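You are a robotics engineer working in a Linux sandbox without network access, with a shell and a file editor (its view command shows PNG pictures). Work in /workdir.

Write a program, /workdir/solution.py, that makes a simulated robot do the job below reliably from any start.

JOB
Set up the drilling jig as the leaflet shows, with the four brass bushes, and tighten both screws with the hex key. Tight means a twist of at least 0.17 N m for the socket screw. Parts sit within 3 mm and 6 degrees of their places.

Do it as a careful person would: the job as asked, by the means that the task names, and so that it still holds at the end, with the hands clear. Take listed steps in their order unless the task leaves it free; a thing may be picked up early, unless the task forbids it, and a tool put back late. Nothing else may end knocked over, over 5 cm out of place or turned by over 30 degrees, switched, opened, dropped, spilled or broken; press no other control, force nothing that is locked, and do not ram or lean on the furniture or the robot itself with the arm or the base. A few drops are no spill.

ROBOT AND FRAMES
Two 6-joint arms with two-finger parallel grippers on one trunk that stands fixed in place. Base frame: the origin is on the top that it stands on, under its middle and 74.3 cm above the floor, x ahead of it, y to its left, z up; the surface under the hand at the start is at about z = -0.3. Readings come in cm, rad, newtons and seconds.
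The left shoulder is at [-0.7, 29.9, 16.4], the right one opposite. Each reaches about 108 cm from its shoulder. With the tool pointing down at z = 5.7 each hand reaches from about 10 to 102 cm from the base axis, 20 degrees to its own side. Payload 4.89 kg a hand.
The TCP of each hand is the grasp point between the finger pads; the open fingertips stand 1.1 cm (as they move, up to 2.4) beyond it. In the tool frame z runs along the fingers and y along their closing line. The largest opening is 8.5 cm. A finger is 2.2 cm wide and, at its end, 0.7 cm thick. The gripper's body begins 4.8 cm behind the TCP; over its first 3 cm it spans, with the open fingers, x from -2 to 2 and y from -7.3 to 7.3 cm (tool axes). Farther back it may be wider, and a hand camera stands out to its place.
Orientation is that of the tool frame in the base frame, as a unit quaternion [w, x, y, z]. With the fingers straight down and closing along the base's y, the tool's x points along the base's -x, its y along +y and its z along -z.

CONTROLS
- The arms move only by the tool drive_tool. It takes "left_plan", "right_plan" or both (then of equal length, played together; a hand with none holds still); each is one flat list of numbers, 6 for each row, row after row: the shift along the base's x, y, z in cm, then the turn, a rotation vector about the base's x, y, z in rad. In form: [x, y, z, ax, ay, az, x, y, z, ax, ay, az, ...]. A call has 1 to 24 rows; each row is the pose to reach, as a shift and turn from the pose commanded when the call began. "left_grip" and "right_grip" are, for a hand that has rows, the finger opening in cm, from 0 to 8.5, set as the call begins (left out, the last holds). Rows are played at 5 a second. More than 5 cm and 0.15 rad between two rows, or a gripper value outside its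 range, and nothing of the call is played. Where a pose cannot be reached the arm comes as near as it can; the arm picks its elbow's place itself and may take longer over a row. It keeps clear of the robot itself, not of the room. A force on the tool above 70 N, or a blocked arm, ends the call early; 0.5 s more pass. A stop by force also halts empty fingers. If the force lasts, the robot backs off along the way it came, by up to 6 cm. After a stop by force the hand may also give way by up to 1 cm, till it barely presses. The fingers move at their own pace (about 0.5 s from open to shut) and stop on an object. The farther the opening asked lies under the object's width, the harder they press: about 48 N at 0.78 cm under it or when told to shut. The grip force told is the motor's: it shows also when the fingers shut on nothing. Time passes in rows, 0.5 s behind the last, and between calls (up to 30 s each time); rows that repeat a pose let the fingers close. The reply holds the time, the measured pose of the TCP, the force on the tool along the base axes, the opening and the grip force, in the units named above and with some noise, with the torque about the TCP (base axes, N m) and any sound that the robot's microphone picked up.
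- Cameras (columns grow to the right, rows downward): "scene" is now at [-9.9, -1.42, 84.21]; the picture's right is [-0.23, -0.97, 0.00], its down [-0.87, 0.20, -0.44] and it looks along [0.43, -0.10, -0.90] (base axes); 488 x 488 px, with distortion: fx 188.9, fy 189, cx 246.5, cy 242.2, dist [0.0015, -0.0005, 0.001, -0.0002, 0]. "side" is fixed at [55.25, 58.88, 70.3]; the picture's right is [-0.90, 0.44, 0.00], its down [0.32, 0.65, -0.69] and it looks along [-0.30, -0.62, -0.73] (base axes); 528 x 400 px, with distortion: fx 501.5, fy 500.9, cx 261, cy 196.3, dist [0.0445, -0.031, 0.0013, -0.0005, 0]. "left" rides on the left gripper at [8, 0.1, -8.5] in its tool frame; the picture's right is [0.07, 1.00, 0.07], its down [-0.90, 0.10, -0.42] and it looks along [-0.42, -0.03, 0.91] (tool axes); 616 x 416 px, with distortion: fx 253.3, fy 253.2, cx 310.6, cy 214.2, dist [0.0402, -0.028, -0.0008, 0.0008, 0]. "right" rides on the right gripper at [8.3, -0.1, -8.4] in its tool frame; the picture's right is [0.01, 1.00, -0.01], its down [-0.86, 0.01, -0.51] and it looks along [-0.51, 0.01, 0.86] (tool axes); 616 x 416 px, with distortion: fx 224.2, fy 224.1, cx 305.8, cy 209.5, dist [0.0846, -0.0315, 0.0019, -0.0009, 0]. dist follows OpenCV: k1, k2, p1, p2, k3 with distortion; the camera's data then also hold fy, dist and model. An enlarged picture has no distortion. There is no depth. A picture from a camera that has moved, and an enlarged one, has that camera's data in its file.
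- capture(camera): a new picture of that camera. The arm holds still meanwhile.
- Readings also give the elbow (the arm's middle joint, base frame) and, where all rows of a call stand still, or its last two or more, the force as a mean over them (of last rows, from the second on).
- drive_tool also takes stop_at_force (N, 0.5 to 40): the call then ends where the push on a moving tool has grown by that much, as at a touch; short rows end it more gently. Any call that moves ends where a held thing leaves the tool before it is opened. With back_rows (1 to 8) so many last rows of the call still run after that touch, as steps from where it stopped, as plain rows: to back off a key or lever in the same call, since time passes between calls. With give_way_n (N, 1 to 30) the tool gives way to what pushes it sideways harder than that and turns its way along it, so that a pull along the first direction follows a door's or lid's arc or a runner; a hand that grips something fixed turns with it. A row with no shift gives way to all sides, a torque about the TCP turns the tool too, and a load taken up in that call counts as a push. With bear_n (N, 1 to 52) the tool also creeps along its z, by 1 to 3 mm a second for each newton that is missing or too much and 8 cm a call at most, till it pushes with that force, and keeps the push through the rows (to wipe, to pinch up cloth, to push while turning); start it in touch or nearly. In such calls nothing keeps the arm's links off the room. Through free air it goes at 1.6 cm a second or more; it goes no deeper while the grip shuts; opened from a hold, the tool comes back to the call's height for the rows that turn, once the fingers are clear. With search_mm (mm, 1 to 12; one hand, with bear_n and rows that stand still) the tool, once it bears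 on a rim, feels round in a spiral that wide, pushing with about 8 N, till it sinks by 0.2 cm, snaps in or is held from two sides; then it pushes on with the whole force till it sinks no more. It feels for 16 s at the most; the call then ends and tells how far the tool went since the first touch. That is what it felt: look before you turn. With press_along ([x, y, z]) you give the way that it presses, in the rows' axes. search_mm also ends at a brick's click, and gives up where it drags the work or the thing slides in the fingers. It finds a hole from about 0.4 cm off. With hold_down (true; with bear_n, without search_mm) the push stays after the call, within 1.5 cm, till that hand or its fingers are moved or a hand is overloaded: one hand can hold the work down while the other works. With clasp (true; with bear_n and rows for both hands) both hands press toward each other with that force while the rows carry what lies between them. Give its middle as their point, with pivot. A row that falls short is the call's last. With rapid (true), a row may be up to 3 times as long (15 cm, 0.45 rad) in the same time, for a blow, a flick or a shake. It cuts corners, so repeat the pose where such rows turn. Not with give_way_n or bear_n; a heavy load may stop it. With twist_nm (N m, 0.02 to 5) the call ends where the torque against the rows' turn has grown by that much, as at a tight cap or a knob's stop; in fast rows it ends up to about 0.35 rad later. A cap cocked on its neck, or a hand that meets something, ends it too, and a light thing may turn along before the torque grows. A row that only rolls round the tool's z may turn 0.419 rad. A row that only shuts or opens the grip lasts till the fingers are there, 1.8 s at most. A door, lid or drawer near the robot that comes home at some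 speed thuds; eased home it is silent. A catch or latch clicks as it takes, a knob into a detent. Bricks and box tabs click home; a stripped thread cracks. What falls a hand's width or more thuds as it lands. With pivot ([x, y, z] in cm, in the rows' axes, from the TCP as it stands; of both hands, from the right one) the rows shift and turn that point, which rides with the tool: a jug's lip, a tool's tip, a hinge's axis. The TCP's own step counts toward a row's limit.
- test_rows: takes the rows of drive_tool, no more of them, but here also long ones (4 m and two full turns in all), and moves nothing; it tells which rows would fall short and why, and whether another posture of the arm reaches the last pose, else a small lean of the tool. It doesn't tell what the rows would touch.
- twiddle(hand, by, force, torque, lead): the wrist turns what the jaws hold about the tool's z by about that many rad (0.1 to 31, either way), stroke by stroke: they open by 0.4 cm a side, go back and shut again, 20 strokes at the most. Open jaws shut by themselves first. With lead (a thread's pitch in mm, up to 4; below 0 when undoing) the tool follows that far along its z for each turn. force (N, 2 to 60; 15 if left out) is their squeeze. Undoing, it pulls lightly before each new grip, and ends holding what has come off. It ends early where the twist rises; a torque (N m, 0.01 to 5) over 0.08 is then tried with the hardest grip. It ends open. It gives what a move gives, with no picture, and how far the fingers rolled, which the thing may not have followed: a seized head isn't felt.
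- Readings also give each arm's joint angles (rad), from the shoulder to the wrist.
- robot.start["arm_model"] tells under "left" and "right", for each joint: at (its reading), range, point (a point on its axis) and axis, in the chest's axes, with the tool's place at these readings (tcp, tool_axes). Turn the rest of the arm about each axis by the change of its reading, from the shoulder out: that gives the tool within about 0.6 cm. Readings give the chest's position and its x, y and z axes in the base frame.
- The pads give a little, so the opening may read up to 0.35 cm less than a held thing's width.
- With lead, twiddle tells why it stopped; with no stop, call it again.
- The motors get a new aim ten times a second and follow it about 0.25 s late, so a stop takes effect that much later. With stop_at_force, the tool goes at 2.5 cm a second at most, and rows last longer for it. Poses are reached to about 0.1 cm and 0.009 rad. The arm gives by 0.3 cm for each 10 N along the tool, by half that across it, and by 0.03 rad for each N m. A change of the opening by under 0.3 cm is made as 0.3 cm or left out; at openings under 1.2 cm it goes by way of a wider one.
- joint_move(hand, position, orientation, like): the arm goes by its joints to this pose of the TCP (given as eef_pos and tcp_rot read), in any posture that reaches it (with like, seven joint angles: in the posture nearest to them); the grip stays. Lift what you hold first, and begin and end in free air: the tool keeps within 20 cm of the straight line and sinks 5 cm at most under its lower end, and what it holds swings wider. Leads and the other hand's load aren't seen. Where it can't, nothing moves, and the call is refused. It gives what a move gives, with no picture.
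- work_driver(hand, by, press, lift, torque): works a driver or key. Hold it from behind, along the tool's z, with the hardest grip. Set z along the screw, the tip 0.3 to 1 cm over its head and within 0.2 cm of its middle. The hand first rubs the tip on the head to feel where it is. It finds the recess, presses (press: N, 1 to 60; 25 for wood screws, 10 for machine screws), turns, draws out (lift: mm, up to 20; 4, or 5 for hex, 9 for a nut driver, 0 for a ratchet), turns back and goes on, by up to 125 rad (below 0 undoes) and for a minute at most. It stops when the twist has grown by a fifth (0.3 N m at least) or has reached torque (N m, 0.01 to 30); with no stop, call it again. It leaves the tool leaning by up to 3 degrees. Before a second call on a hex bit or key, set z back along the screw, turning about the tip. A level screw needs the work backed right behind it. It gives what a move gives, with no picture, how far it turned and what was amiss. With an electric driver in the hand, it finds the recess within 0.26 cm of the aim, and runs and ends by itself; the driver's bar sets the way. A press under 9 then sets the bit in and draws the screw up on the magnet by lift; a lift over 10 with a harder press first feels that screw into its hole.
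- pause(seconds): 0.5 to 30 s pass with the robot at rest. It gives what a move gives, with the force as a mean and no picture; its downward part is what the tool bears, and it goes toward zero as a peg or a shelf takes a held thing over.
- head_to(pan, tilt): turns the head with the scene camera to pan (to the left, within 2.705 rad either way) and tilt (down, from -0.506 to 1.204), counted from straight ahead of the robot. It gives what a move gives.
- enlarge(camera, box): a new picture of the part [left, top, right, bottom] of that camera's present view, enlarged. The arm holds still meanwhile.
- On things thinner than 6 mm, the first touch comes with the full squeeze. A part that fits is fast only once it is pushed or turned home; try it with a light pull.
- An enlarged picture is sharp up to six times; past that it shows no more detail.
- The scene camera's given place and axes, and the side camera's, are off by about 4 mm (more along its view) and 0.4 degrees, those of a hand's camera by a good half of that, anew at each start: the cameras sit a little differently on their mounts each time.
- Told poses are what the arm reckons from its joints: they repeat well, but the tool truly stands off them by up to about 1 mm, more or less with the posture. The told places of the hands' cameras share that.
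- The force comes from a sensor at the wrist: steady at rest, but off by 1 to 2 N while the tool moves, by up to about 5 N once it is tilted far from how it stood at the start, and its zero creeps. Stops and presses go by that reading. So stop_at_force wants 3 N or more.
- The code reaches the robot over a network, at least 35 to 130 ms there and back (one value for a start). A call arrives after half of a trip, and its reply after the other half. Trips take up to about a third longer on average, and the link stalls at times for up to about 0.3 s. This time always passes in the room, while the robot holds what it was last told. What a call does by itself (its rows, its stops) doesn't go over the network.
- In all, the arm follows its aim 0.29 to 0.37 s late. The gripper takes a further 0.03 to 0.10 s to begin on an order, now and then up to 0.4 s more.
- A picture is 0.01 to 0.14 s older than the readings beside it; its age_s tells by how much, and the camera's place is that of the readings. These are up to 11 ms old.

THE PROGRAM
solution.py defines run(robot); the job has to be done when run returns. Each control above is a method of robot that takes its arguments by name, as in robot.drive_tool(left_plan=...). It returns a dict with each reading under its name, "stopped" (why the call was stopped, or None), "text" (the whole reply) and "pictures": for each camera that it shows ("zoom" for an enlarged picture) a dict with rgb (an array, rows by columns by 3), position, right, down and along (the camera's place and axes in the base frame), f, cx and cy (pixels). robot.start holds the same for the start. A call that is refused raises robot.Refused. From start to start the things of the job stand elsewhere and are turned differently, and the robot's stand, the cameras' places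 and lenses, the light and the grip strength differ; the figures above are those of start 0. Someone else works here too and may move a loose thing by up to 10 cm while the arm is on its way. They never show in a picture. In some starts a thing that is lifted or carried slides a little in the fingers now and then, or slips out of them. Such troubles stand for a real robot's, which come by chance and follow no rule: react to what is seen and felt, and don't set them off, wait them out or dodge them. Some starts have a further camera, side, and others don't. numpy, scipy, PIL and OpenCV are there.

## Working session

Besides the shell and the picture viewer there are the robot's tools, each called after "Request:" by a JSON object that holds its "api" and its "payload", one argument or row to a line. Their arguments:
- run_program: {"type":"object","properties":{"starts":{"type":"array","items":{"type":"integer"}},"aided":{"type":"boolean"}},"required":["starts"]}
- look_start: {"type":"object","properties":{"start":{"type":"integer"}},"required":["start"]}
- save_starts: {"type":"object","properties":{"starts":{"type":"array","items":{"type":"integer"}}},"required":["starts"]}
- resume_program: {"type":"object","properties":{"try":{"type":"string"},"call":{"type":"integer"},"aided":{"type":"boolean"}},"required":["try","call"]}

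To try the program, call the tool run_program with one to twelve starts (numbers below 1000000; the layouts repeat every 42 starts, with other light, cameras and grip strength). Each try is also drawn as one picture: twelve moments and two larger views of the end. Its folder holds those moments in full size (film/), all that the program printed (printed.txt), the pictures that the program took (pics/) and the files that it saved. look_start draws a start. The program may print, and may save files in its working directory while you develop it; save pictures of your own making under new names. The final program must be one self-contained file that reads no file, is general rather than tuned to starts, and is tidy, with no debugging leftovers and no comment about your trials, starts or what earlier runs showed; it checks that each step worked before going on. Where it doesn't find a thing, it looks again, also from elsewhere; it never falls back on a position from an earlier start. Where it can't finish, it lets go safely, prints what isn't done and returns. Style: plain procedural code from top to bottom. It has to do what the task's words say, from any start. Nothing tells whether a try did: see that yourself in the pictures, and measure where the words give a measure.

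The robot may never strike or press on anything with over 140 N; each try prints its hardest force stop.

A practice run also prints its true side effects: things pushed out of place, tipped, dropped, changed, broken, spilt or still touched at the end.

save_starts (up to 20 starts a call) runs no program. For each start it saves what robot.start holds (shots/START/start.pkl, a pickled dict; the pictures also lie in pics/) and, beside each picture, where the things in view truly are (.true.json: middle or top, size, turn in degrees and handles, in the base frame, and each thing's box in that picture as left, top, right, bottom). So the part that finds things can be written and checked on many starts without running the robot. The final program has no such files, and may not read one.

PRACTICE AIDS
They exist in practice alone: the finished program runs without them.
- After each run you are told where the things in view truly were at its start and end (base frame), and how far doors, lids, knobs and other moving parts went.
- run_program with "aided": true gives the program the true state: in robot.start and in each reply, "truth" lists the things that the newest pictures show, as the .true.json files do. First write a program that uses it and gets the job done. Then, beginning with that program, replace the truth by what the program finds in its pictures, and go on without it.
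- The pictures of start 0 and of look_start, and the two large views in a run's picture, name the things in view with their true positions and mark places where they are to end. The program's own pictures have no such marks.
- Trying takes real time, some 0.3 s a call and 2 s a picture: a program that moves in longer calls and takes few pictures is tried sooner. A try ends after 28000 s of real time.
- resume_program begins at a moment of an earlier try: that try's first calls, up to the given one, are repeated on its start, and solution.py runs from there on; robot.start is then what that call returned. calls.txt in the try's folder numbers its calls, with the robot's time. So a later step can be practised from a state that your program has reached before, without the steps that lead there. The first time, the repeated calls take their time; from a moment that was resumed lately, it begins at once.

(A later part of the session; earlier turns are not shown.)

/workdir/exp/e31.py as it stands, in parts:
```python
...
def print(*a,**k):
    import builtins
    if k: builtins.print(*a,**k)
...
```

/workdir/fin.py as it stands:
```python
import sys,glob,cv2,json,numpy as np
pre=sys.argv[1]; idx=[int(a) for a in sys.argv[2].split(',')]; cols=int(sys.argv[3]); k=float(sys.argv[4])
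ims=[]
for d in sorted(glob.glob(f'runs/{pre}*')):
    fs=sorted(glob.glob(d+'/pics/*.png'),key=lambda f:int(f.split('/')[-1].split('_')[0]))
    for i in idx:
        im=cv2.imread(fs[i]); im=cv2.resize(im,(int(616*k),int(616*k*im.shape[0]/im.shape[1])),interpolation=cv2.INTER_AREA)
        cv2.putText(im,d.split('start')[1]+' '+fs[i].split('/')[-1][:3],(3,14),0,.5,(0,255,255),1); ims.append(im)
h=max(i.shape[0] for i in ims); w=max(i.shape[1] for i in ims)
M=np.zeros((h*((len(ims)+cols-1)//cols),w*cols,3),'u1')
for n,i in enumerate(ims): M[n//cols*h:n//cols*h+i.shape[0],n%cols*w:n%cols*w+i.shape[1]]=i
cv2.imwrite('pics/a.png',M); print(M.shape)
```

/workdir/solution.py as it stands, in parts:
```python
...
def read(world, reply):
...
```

Request:
{"api": "run_program", "payload": {
  "starts": [84014,84015,84016,84017,84018,84019,84029,84034,84037,84002,84004,84009],
  "aided": false
}}

```text
start 84014: the program ran to its end; ended at 1098 s after 643 calls; force stops 0; side effects: none; picture: runs/059_start84014/film.png
truly, at the start (base frame, cm): jig fence middle [38.9, 22.8, 0.2], turned -81.0 degrees; side stop middle [14.6, 8.7, 0.3], turned -112.0 degrees; bush plate middle [24.3, 36.1, 0.1], turned 87.0 degrees; brass bush middle [28.0, -24.0, 3.7], turned -123.0 degrees; brass bush middle [27.7, -28.2, 3.7], turned -139.0 degrees; brass bush middle [27.4, -32.4, 3.7], turned -97.0 degrees; brass bush middle [27.0, -36.6, 3.7], turned 119.0 degrees; socket screw middle [46.6, -17.0, 0.0], turned -114.0 degrees; socket screw middle [43.6, -8.2, 0.0], turned -9.0 degrees; hex key middle [39.8, -28.1, 5.8], turned -95.0 degrees; leaflet middle [57.1, 10.6, 13.6], turned -84.0 degrees; black bush middle [33.3, -24.4, 3.7], turned -95.0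 degrees; black bush middle [32.9, -28.6, 3.7], turned -95.0 degrees; bush holder middle [33.3, -30.8, 1.6], turned -95.0 degrees
truly, at the end (base frame, cm): 
Setback: stopped in row 3 (left hand): the held thing left the tool; the commanded pose is now the measured one.
The screw takes a twist of 0.30 N m.
The screw takes a twist of 0.51 N m.
The jig is set up and both screws are tight.

start 84015: the program ran to its end; ended at 1216 s after 686 calls; force stops 0; side effects: none; picture: runs/059_start84015/film.png
truly, at the start (base frame, cm): jig fence middle [36.7, 32.9, 0.4], turned -20.0 degrees; side stop middle [39.1, 14.3, 0.5], turned 40.0 degrees; bush plate middle [8.0, 23.7, 0.3], turned 92.0 degrees; brass bush middle [28.8, -18.9, 3.8], turned -12.0 degrees; brass bush middle [27.3, -22.7, 3.8], turned 145.0 degrees; brass bush middle [25.7, -26.5, 3.8], turned -44.0 degrees; brass bush middle [24.2, -30.3, 3.8], turned 69.0 degrees; socket screw middle [16.7, -12.0, 0.2], turned 131.0 degrees; socket screw middle [38.2, -5.1, 0.2], turned -79.0 degrees; hex key middle [38.5, -26.2, 5.8], turned -112.0 degrees; leaflet middle [56.0, -6.0, 12.2], turned -87.0 degrees; black bush middle [33.6, -20.9, 3.8], turned -112.0 degrees; black bush middle [32.0, -24.6, 3.8], turned -112.0 degrees; bush holder middle [31.7, -26.7, 1.7], turned -112.0 degrees
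truly, at the end (base frame, cm): jig fence middle [34.1, 0.8, 2.2], turned 92.0 degrees; side stop middle [26.2, 8.7, 2.4], turned -88.0 degrees; bush plate middle [32.8, 0.7, 3.6], turned -88.0 degrees; brass bush middle [31.0, 3.7, 4.2], turned 72.0 degrees; brass bush middle [31.2, -2.4, 4.2], turned 124.0 degrees; brass bush middle [30.9, 6.4, 4.2], turned -78.0 degrees; brass bush middle [31.3, -5.1, 4.2], turned 18.0 degrees; socket screw middle [34.0, 3.0, 2.9], turned -62.0 degrees; socket screw middle [34.2, -1.5, 2.9], turned -73.0 degrees
Setback: stopped in row 3 (left hand): the held thing left the tool; the commanded pose is now the measured one.
Setback: the fingers missed the stop.
The screw takes a twist of 0.37 N m.
The screw takes a twist of 0.43 N m.
The jig is set up and both screws are tight.

start 84016: the program ran to its end; ended at 971 s after 598 calls; force stops 0; side effects: none; picture: runs/059_start84016/film.png
truly, at the start (base frame, cm): jig fence middle [17.2, 25.8, 0.4], turned -3.0 degrees; side stop middle [22.2, 8.1, 0.5], turned -46.0 degrees; bush plate middle [52.0, 21.8, 0.3], turned 92.0 degrees; brass bush middle [31.5, -26.3, 3.5], turned -63.0 degrees; brass bush middle [31.8, -30.0, 3.5], turned -20.0 degrees; brass bush middle [32.0, -33.7, 3.5], turned -28.0 degrees; brass bush middle [32.3, -37.4, 3.5], turned 39.0 degrees; socket screw middle [40.9, -5.7, 0.2], turned 180.0 degrees; socket screw middle [22.8, -25.7, 0.2], turned 154.0 degrees; hex key middle [42.4, -28.4, 5.3], turned -86.0 degrees; leaflet middle [60.4, -14.8, 12.8], turned -81.0 degrees; black bush middle [36.4, -29.7, 3.5], turned -86.0 degrees; bush holder middle [37.0, -31.5, 1.6], turned -86.0 degrees; black bush middle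 [36.1, -26.0, 3.5], turned -86.0 degrees
truly, at the end (base frame, cm): jig fence middle [37.7, -8.4, 2.1], turned -84.0 degrees; side stop middle [29.9, -1.8, 2.2], turned -84.0 degrees; bush plate middle [36.5, -8.6, 3.3], turned -84.0 degrees; brass bush middle [34.7, -6.0, 3.9], turned -107.0 degrees; brass bush middle [35.3, -11.5, 3.9], turned 28.0 degrees; brass bush middle [34.4, -3.5, 3.9], turned -45.0 degrees; brass bush middle [35.5, -14.0, 3.9], turned -92.0 degrees; socket screw middle [37.9, -10.4, 2.6], turned -34.0 degrees; socket screw middle [37.4, -6.4, 2.6], turned -101.0 degrees
Setback: the screw did not come up.
The screw takes a twist of 0.36 N m.
The screw takes a twist of 0.40 N m.
The jig is set up and both screws are tight.

start 84017: the program ran to its end; ended at 1040 s after 625 calls; force stops 0; side effects: none; picture: runs/059_start84017/film.png
truly, at the start (base frame, cm): jig fence middle [42.0, -3.8, -0.2], turned 169.0 degrees; side stop middle [34.9, -16.1, -0.1], turned -96.0 degrees; bush plate middle [17.6, -10.4, -0.3], turned 131.0 degrees; brass bush middle [19.1, -55.9, 3.3], turned -173.0 degrees; brass bush middle [20.4, -59.9, 3.3], turned -55.0 degrees; brass bush middle [21.7, -63.9, 3.3], turned 59.0 degrees; brass bush middle [22.9, -67.9, 3.3], turned -86.0 degrees; socket screw middle [25.2, -33.3, -0.4], turned -171.0 degrees; socket screw middle [21.9, -43.2, -0.4], turned -122.0 degrees; hex key middle [31.6, -55.2, 5.3], turned -72.0 degrees; black bush middle [24.1, -54.3, 3.3], turned -72.0 degrees; black bush middle [25.4, -58.3, 3.3], turned -72.0 degrees; bush holder middle [26.5, -60.1, 1.1], turned -72.0 degrees; leaflet middle [59.6, -31.5, 12.4], turned -85.0 degrees; cabinet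 leg middle [31.8, 28.4, 5.0], turned -83.0 degrees; cabinet leg middle [22.3, 27.3, 5.0], turned -83.0 degrees
truly, at the end (base frame, cm): jig fence middle [38.4, -32.4, 1.7], turned 97.0 degrees; side stop middle [29.6, -25.1, 1.8], turned -83.0 degrees; bush plate middle [37.1, -32.5, 3.0], turned -84.0 degrees; brass bush middle [35.0, -29.6, 3.7], turned -172.0 degrees; brass bush middle [35.7, -35.8, 3.7], turned 22.0 degrees; brass bush middle [34.7, -26.8, 3.7], turned -177.0 degrees; brass bush middle [36.0, -38.7, 3.7], turned -97.0 degrees; socket screw middle [38.7, -34.7, 2.3], turned -138.0 degrees; socket screw middle [38.1, -30.1, 2.3], turned 120.0 degrees
Setback: stopped in row 12 (left hand): the held thing left the tool; the commanded pose is now the measured one.
The screw takes a twist of 0.43 N m.
The screw takes a twist of 0.34 N m.
The jig is set up and both screws are tight.

start 84018: the program ran to its end; ended at 935 s after 549 calls; force stops 0; side effects: none; picture: runs/059_start84018/film.png
truly, at the start (base frame, cm): jig fence middle [25.4, 30.8, 0.6], turned 13.0 degrees; side stop middle [24.2, 14.6, 0.7], turned -64.0 degrees; bush plate middle [48.1, 27.8, 0.5], turned -21.0 degrees; brass bush middle [29.4, -27.1, 3.7], turned 58.0 degrees; brass bush middle [29.8, -30.9, 3.7], turned -108.0 degrees; brass bush middle [30.2, -34.6, 3.7], turned -170.0 degrees; brass bush middle [30.5, -38.3, 3.7], turned -120.0 degrees; socket screw middle [21.9, -16.5, 0.4], turned 173.0 degrees; socket screw middle [17.9, -31.8, 0.4], turned 177.0 degrees; hex key middle [40.4, -28.9, 5.5], turned -85.0 degrees; leaflet middle [56.6, -5.0, 13.4], turned -95.0 degrees; black bush middle [34.5, -30.4, 3.7], turned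 -85.0 degrees; black bush middle [34.1, -26.7, 3.7], turned -85.0 degrees; bush holder middle [35.1, -32.2, 1.8], turned -85.0 degrees
truly, at the end (base frame, cm): jig fence middle [34.8, -1.6, 2.3], turned 95.0 degrees; side stop middle [27.1, 5.1, 2.4], turned 95.0 degrees; bush plate middle [33.6, -1.7, 3.5], turned -85.0 degrees; brass bush middle [31.8, 0.9, 4.1], turned -18.0 degrees; brass bush middle [32.3, -4.6, 4.1], turned -33.0 degrees; brass bush middle [31.6, 3.4, 4.1], turned 145.0 degrees; brass bush middle [32.5, -7.1, 4.1], turned -135.0 degrees; socket screw middle [34.6, 0.4, 2.8], turned -51.0 degrees; socket screw middle [35.0, -3.7, 2.8], turned -162.0 degrees
Setback: the fingers missed the stop.
The screw takes a twist of 0.46 N m.
The screw takes a twist of 0.54 N m.
The jig is set up and both screws are tight.

start 84019: the program ran to its end; ended at 1023 s after 623 calls; force stops 0; side effects: none; picture: runs/059_start84019/film.png
truly, at the start (base frame, cm): jig fence middle [29.4, 34.8, 0.7], turned -126.0 degrees; side stop middle [26.3, 47.3, 0.7], turned -19.0 degrees; bush plate middle [47.8, 42.2, 0.6], turned 66.0 degrees; brass bush middle [19.7, -15.8, 3.7], turned 58.0 degrees; brass bush middle [19.4, -19.5, 3.7], turned 32.0 degrees; brass bush middle [19.1, -23.2, 3.7], turned 30.0 degrees; brass bush middle [18.8, -26.9, 3.7], turned -6.0 degrees; socket screw middle [16.6, 5.4, 0.5], turned 92.0 degrees; socket screw middle [41.3, -16.8, 0.5], turned -44.0 degrees; leaflet middle [55.6, 10.2, 12.7], turned -93.0 degrees; hex key middle [30.0, -19.4, 5.6], turned -95.0 degrees
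truly, at the end (base frame, cm): jig fence middle [35.6, 8.8, 2.3], turned 92.0 degrees; side stop middle [28.4, 16.0, 2.4], turned 92.0 degrees; bush plate middle [34.5, 8.8, 3.5], turned -87.0 degrees; brass bush middle [32.8, 11.5, 4.1], turned 156.0 degrees; brass bush middle [33.1, 6.1, 4.1], turned 70.0 degrees; brass bush middle [32.7, 14.0, 4.1], turned 37.0 degrees; brass bush middle [33.1, 3.5, 4.1], turned 62.0 degrees; socket screw middle [35.5, 10.8, 2.9], turned -82.0 degrees; socket screw middle [35.7, 6.8, 2.9], turned -117.0 degrees
Setback: stopped in row 9 (right hand): the held thing left the tool; the commanded pose is now the measured one.
The screw takes a twist of 0.48 N m.
The screw takes a twist of 0.40 N m.
The jig is set up and both screws are tight.

start 84029: the program ran to its end; ended at 1882 s after 983 calls; force stops 0; side effects: none; picture: runs/059_start84029/film.png
truly, at the start (base frame, cm): jig fence middle [18.7, 5.8, -0.2], turned 86.0 degrees; side stop middle [32.7, 13.3, -0.1], turned 52.0 degrees; bush plate middle [31.9, 35.6, -0.3], turned -60.0 degrees; brass bush middle [23.3, -26.2, 3.1], turned 17.0 degrees; brass bush middle [23.2, -30.2, 3.1], turned -153.0 degrees; brass bush middle [23.1, -34.2, 3.1], turned -13.0 degrees; brass bush middle [23.0, -38.3, 3.1], turned 2.0 degrees; socket screw middle [15.6, -34.3, -0.4], turned -111.0 degrees; socket screw middle [36.2, -20.1, -0.4], turned -58.0 degrees; leaflet middle [56.0, -3.3, 13.0], turned -85.0 degrees; hex key middle [34.8, -29.4, 5.1], turned -91.0 degrees; black bush middle [28.2, -30.3, 3.1], turned -91.0 degrees; bush holder middle [28.7, -32.3, 1.1], turned -91.0 degrees; black bush middle [28.3, -26.3, 3.1], turned -91.0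 degrees
truly, at the end (base frame, cm): jig fence middle [33.1, -6.4, 1.6], turned 89.0 degrees; side stop middle [25.5, 1.6, 1.7], turned -90.0 degrees; bush plate middle [31.9, -6.4, 2.9], turned -90.0 degrees; brass bush middle [30.2, -3.4, 3.5], turned 123.0 degrees; brass bush middle [30.2, -9.4, 3.5], turned 6.0 degrees; brass bush middle [30.2, -0.7, 3.5], turned 45.0 degrees; brass bush middle [30.1, -12.2, 3.5], turned 108.0 degrees; socket screw middle [33.0, -8.7, 2.2], turned -42.0 degrees; socket screw middle [33.1, -4.2, 2.2], turned -128.0 degrees
Setback: no screw is to be seen.
Setback: the fingers missed the screw.
Setback: the fingers missed the screw.
Setback: the screw is not where it was seen.
Setback: the screw is not where it was seen.
Setback: the fingers missed the screw.
Setback: the screw is not where it was seen.
Setback: the screw is not where it was seen.
Setback: stopped in row 9 (left hand): the held thing left the tool; the commanded pose is now the measured one.
The screw takes a twist of 0.54 N m.
The screw takes a twist of 0.51 N m.
Setback: stopped in row 5 (left hand): the held thing left the tool; the commanded pose is now the measured one.
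The jig is set up and both screws are tight.

start 84034: the program ran to its end; ended at 930 s after 578 calls; force stops 0; side effects: none; picture: runs/059_start84034/film.png
truly, at the start (base frame, cm): jig fence middle [48.7, 38.7, 0.3], turned -70.0 degrees; side stop middle [22.6, 31.7, 0.4], turned -62.0 degrees; bush plate middle [12.9, 13.5, 0.2], turned 108.0 degrees; brass bush middle [26.0, -15.2, 3.8], turned -102.0 degrees; brass bush middle [25.1, -19.3, 3.8], turned 173.0 degrees; brass bush middle [24.2, -23.5, 3.8], turned 78.0 degrees; brass bush middle [23.3, -27.6, 3.8], turned 73.0 degrees; socket screw middle [15.7, -16.2, 0.1], turned 126.0 degrees; socket screw middle [18.9, -37.7, 0.1], turned 120.0 degrees; hex key middle [37.2, -20.8, 5.9], turned -102.0 degrees; leaflet middle [55.6, 0.4, 13.2], turned -87.0 degrees; black bush middle [30.3, -20.4, 3.8], turned -102.0 degrees; bush holder middle [30.3, -22.6, 1.7], turned -102.0 degrees; black bush middle [31.2, -16.3, 3.8], turned -102.0 degrees
truly, at the end (base frame, cm): jig fence middle [33.1, 4.1, 2.2], turned 92.0 degrees; side stop middle [24.9, 12.3, 2.3], turned 92.0 degrees; bush plate middle [31.8, 4.1, 3.6], turned -88.0 degrees; brass bush middle [29.9, 7.1, 4.3], turned -88.0 degrees; brass bush middle [30.2, 0.9, 4.3], turned 143.0 degrees; brass bush middle [29.8, 10.0, 4.3], turned 137.0 degrees; brass bush middle [30.3, -2.0, 4.3], turned 116.0 degrees; socket screw middle [33.2, 1.8, 2.8], turned -63.0 degrees; socket screw middle [33.0, 6.5, 2.8], turned 99.0 degrees
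Setback: stopped in row 5 (left hand): the held thing left the tool; the commanded pose is now the measured one.
The screw takes a twist of 0.48 N m.
The screw takes a twist of 0.53 N m.
The jig is set up and both screws are tight.

start 84037: the program ran to its end; ended at 1146 s after 668 calls; force stops 0; side effects: none; picture: runs/059_start84037/film.png
truly, at the start (base frame, cm): jig fence middle [22.5, -20.0, 0.3], turned -151.0 degrees; side stop middle [36.0, -49.9, 0.4], turned 41.0 degrees; bush plate middle [3.6, -20.4, 0.2], turned -75.0 degrees; brass bush middle [3.4, -82.1, 3.5], turned 85.0 degrees; brass bush middle [3.2, -85.9, 3.5], turned 117.0 degrees; brass bush middle [3.0, -89.7, 3.5], turned -95.0 degrees; brass bush middle [2.8, -93.5, 3.5], turned -31.0 degrees; socket screw middle [0.8, -61.7, 0.1], turned -136.0 degrees; socket screw middle [27.8, -75.7, 0.1], turned -32.0 degrees; hex key middle [14.2, -85.5, 5.4], turned -93.0 degrees; cabinet leg middle [33.8, 2.2, 5.7], turned -95.0 degrees; cabinet leg middle [34.6, 11.8, 5.7], turned -95.0 degrees; cabinet leg middle [24.2, 3.0, 5.7], turned -95.0 degrees; black bush middle [8.2, -82.3, 3.5], turned -93.0 degrees; cabinet leg middle [25.0, 12.6, 5.7], turned -95.0 degrees; black bush middle [8.0, -86.1, 3.5], turned -93.0 degrees
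truly, at the end (base frame, cm): jig fence middle [27.7, -58.7, 2.0], turned 85.0 degrees; side stop middle [21.2, -50.4, 2.1], turned 85.0 degrees; bush plate middle [26.6, -58.6, 3.3], turned -95.0 degrees; brass bush middle [25.2, -55.6, 3.9], turned 114.0 degrees; brass bush middle [24.7, -61.3, 3.9], turned -93.0 degrees; brass bush middle [25.4, -53.1, 3.9], turned -37.0 degrees; brass bush middle [24.5, -63.8, 3.9], turned 26.0 degrees; socket screw middle [27.5, -60.8, 2.6], turned 80.0 degrees; socket screw middle [27.9, -56.6, 2.6], turned 45.0 degrees
The screw takes a twist of 0.34 N m.
The screw takes a twist of 0.39 N m.
Setback: stopped in row 10 (right hand): the held thing left the tool; the commanded pose is now the measured one.
The jig is set up and both screws are tight.

start 84002: the program ran to its end; ended at 1063 s after 650 calls; force stops 0; side effects: none; picture: runs/059_start84002/film.png
truly, at the start (base frame, cm): jig fence middle [34.3, -18.4, 0.4], turned -96.0 degrees; side stop middle [18.2, -29.1, 0.5], turned -150.0 degrees; bush plate middle [19.7, -7.7, 0.3], turned 16.0 degrees; brass bush middle [13.3, -65.1, 4.0], turned 1.0 degrees; brass bush middle [13.0, -69.3, 4.0], turned -48.0 degrees; brass bush middle [12.7, -73.6, 4.0], turned 49.0 degrees; brass bush middle [12.4, -77.8, 4.0], turned -102.0 degrees; socket screw middle [21.7, -40.1, 0.2], turned -146.0 degrees; socket screw middle [44.7, -56.7, 0.2], turned 109.0 degrees; hex key middle [25.3, -69.2, 6.0], turned -94.0 degrees; cabinet leg middle [32.3, 14.0, 5.0], turned -88.0 degrees; black bush middle [18.3, -69.7, 4.0], turned -94.0 degrees; black bush middle [18.6, -65.5, 4.0], turned -94.0 degrees; bush holder middle [18.7, -71.9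, 1.8], turned -94.0 degrees; leaflet middle [57.6, 22.3, 12.7], turned -88.0 degrees; cabinet leg middle [23.8, 13.7, 5.0], turned -88.0 degrees
truly, at the end (base frame, cm): jig fence middle [34.7, -47.7, 2.3], turned 92.0 degrees; side stop middle [26.4, -39.5, 2.4], turned 92.0 degrees; bush plate middle [33.4, -47.8, 3.7], turned -88.0 degrees; brass bush middle [31.5, -44.7, 4.4], turned 84.0 degrees; brass bush middle [31.7, -51.0, 4.4], turned 4.0 degrees; brass bush middle [31.4, -41.9, 4.4], turned 9.0 degrees; brass bush middle [31.8, -53.9, 4.4], turned -156.0 degrees; socket screw middle [34.7, -50.0, 2.9], turned -48.0 degrees; socket screw middle [34.6, -45.3, 2.9], turned -60.0 degrees
Setback: stopped in row 7 (left hand): the held thing left the tool; the commanded pose is now the measured one.
Setback: stopped in row 5 (left hand): the held thing left the tool; the commanded pose is now the measured one.
The screw takes a twist of 0.50 N m.
The screw takes a twist of 0.56 N m.
The jig is set up and both screws are tight.

start 84004: the program ran to its end; ended at 942 s after 574 calls; force stops 0; side effects: none; picture: runs/059_start84004/film.png
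truly, at the start (base frame, cm): jig fence middle [22.1, 45.3, 0.6], turned -97.0 degrees; side stop middle [30.5, 44.0, 0.6], turned 140.0 degrees; bush plate middle [36.1, 21.7, 0.5], turned 152.0 degrees; brass bush middle [20.8, -21.0, 3.7], turned 18.0 degrees; brass bush middle [20.6, -24.7, 3.7], turned -100.0 degrees; brass bush middle [20.4, -28.5, 3.7], turned -178.0 degrees; brass bush middle [20.1, -32.3, 3.7], turned 180.0 degrees; socket screw middle [12.5, -20.0, 0.4], turned -179.0 degrees; socket screw middle [28.8, -14.7, 0.4], turned 1.0 degrees; leaflet middle [48.9, -7.6, 12.3], turned -101.0 degrees; hex key middle [31.5, -24.5, 5.5], turned -93.0 degrees; black bush middle [25.5, -21.3, 3.7], turned -93.0 degrees; black bush middle [25.3, -25.0, 3.7], turned -93.0 degrees; bush holder middle [25.6, -26.9, 1.8], turned -93.0 degrees
truly, at the end (base frame, cm): jig fence middle [29.7, -1.0, 2.3], turned 87.0 degrees; side stop middle [23.0, 6.9, 2.3], turned 87.0 degrees; bush plate middle [28.5, -1.0, 3.5], turned -93.0 degrees; brass bush middle [27.1, 1.9, 4.1], turned 122.0 degrees; brass bush middle [26.7, -3.7, 4.1], turned -10.0 degrees; brass bush middle [27.2, 4.4, 4.1], turned -102.0 degrees; brass bush middle [26.6, -6.2, 4.1], turned -87.0 degrees; socket screw middle [29.6, -3.1, 2.8], turned -61.0 degrees; socket screw middle [29.8, 1.0, 2.8], turned 26.0 degrees
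Setback: right hand would fall short: row 15 (row 15: the arm would meet the robot's body; short by 0.6 cm and 0.0 rad; no clear posture reaches the last pose from here; it does with the tool turned by [0.209, 0.157, 0.035] rad about the base axes).
Setback: right hand would fall short: row 15 (row 15: the arm would meet the robot's body; short by 0.6 cm and 0.0 rad; no clear posture reaches the last pose from here; it does with the tool turned by [0.209, 0.157, 0.052] rad about the base axes).
Setback: the fingers met something beside the fence.
Setback: the fence did not come up.
The screw takes a twist of 0.42 N m.
The screw takes a twist of 0.44 N m.
The jig is set up and both screws are tight.

start 84009: the program ran to its end; ended at 1239 s after 722 calls; force stops 0; side effects: none; picture: runs/059_start84009/film.png
truly, at the start (base frame, cm): jig fence middle [47.7, 45.4, 0.1], turned 75.0 degrees; side stop middle [20.7, 37.8, 0.2], turned -167.0 degrees; bush plate middle [27.9, 40.5, 0.0], turned -79.0 degrees; brass bush middle [26.1, -4.6, 3.4], turned 120.0 degrees; brass bush middle [24.8, -8.4, 3.4], turned 58.0 degrees; brass bush middle [23.5, -12.2, 3.4], turned -47.0 degrees; brass bush middle [22.1, -16.1, 3.4], turned -89.0 degrees; socket screw middle [12.9, -11.0, -0.1], turned -177.0 degrees; socket screw middle [25.4, -32.8, -0.1], turned 98.0 degrees; leaflet middle [50.6, 8.2, 13.1], turned -85.0 degrees; hex key middle [36.1, -11.2, 5.4], turned -109.0 degrees; black bush middle [30.9, -6.2, 3.4], turned -109.0 degrees; black bush middle [29.6, -10.0, 3.4], turned -109.0 degrees; bush holder middle [29.4, -12.1, 1.4], turned -109.0 degrees; leaflet middle [54.1, 81.7, 13.1], turned -86.0 degrees
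truly, at the end (base frame, cm): jig fence middle [33.6, 10.9, 1.9], turned -86.0 degrees; side stop middle [25.5, 18.4, 2.0], turned 94.0 degrees; bush plate middle [32.4, 10.8, 3.2], turned -86.0 degrees; brass bush middle [30.5, 13.6, 3.8], turned 7.0 degrees; brass bush middle [30.9, 7.7, 3.8], turned -69.0 degrees; brass bush middle [30.2, 16.4, 3.8], turned 7.0 degrees; brass bush middle [31.1, 5.0, 3.8], turned 35.0 degrees; socket screw middle [33.8, 8.7, 2.5], turned 105.0 degrees; socket screw middle [33.5, 13.1, 2.5], turned 9.0 degrees
Setback: the plate did not come up.
Setback: stopped in row 10 (right hand): the held thing left the tool; the commanded pose is now the measured one.
Setback: the screw did not come up.
Setback: the screw did not come up.
The screw takes a twist of 0.37 N m.
The screw takes a twist of 0.40 N m.
The jig is set up and both screws are tight.
```

```bash
cd /workdir && python3 fin.py 059_start84014 -1,-2,-3,-4,-5 5 0.45 && python3 - <<'E'
import cv2,numpy as np
a=cv2.imread('pics/a.png'); f=cv2.imread('runs/059_start84014/film.png'); f=f[-400:]; f=cv2.resize(f,(a.shape[1],int(400*a.shape[1]/f.shape[1])))
cv2.imwrite('pics/a.png',np.vstack([f,a]))
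E
cp solution.py backup/solution_059.py
```

```text
(187, 1385, 3)
```

View /workdir/pics/a.png

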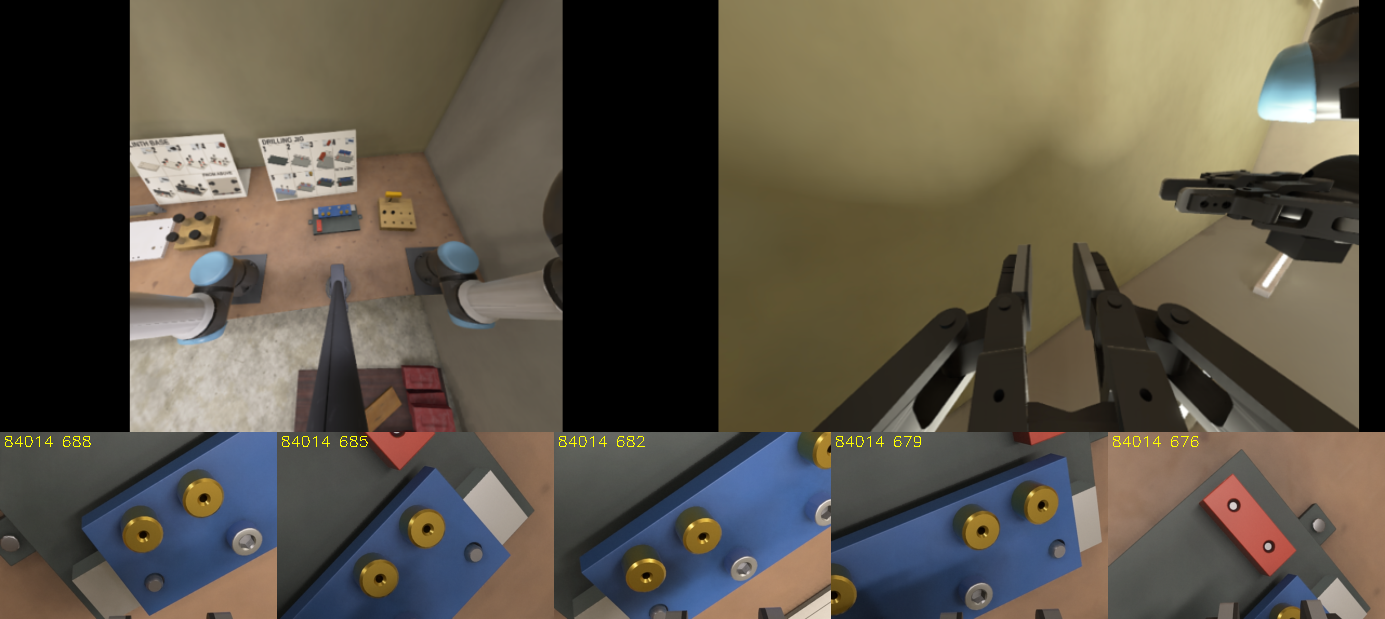

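```bash
cd /workdir && cmp solution.py backup/solution_059.py && echo "same as tested" && python3 -c "import ast;ast.parse(open('solution.py').read());print('parses')" && wc -l solution.py && echo "--- file access / truth / debug:" && (grep -nE "open\(|imread|imwrite|pickle|np\.load|np\.save|truth|DEBUG|debug|TODO" solution.py || echo none) && echo "--- imports:" && grep -nE "^(import|from) " solution.py
```

```text
same as tested
parses
1859 solution.py
--- file access / truth / debug:
none
--- imports:
6:import contextlib
7:import functools
8:import itertools
9:import re
10:from collections import namedtuple
11:from types import SimpleNamespace
13:import cv2
14:import numpy as np
15:from numpy.linalg import inv, norm
16:from scipy.sparse.csgraph import dijkstra
17:from scipy.spatial.transform import Rotation
```

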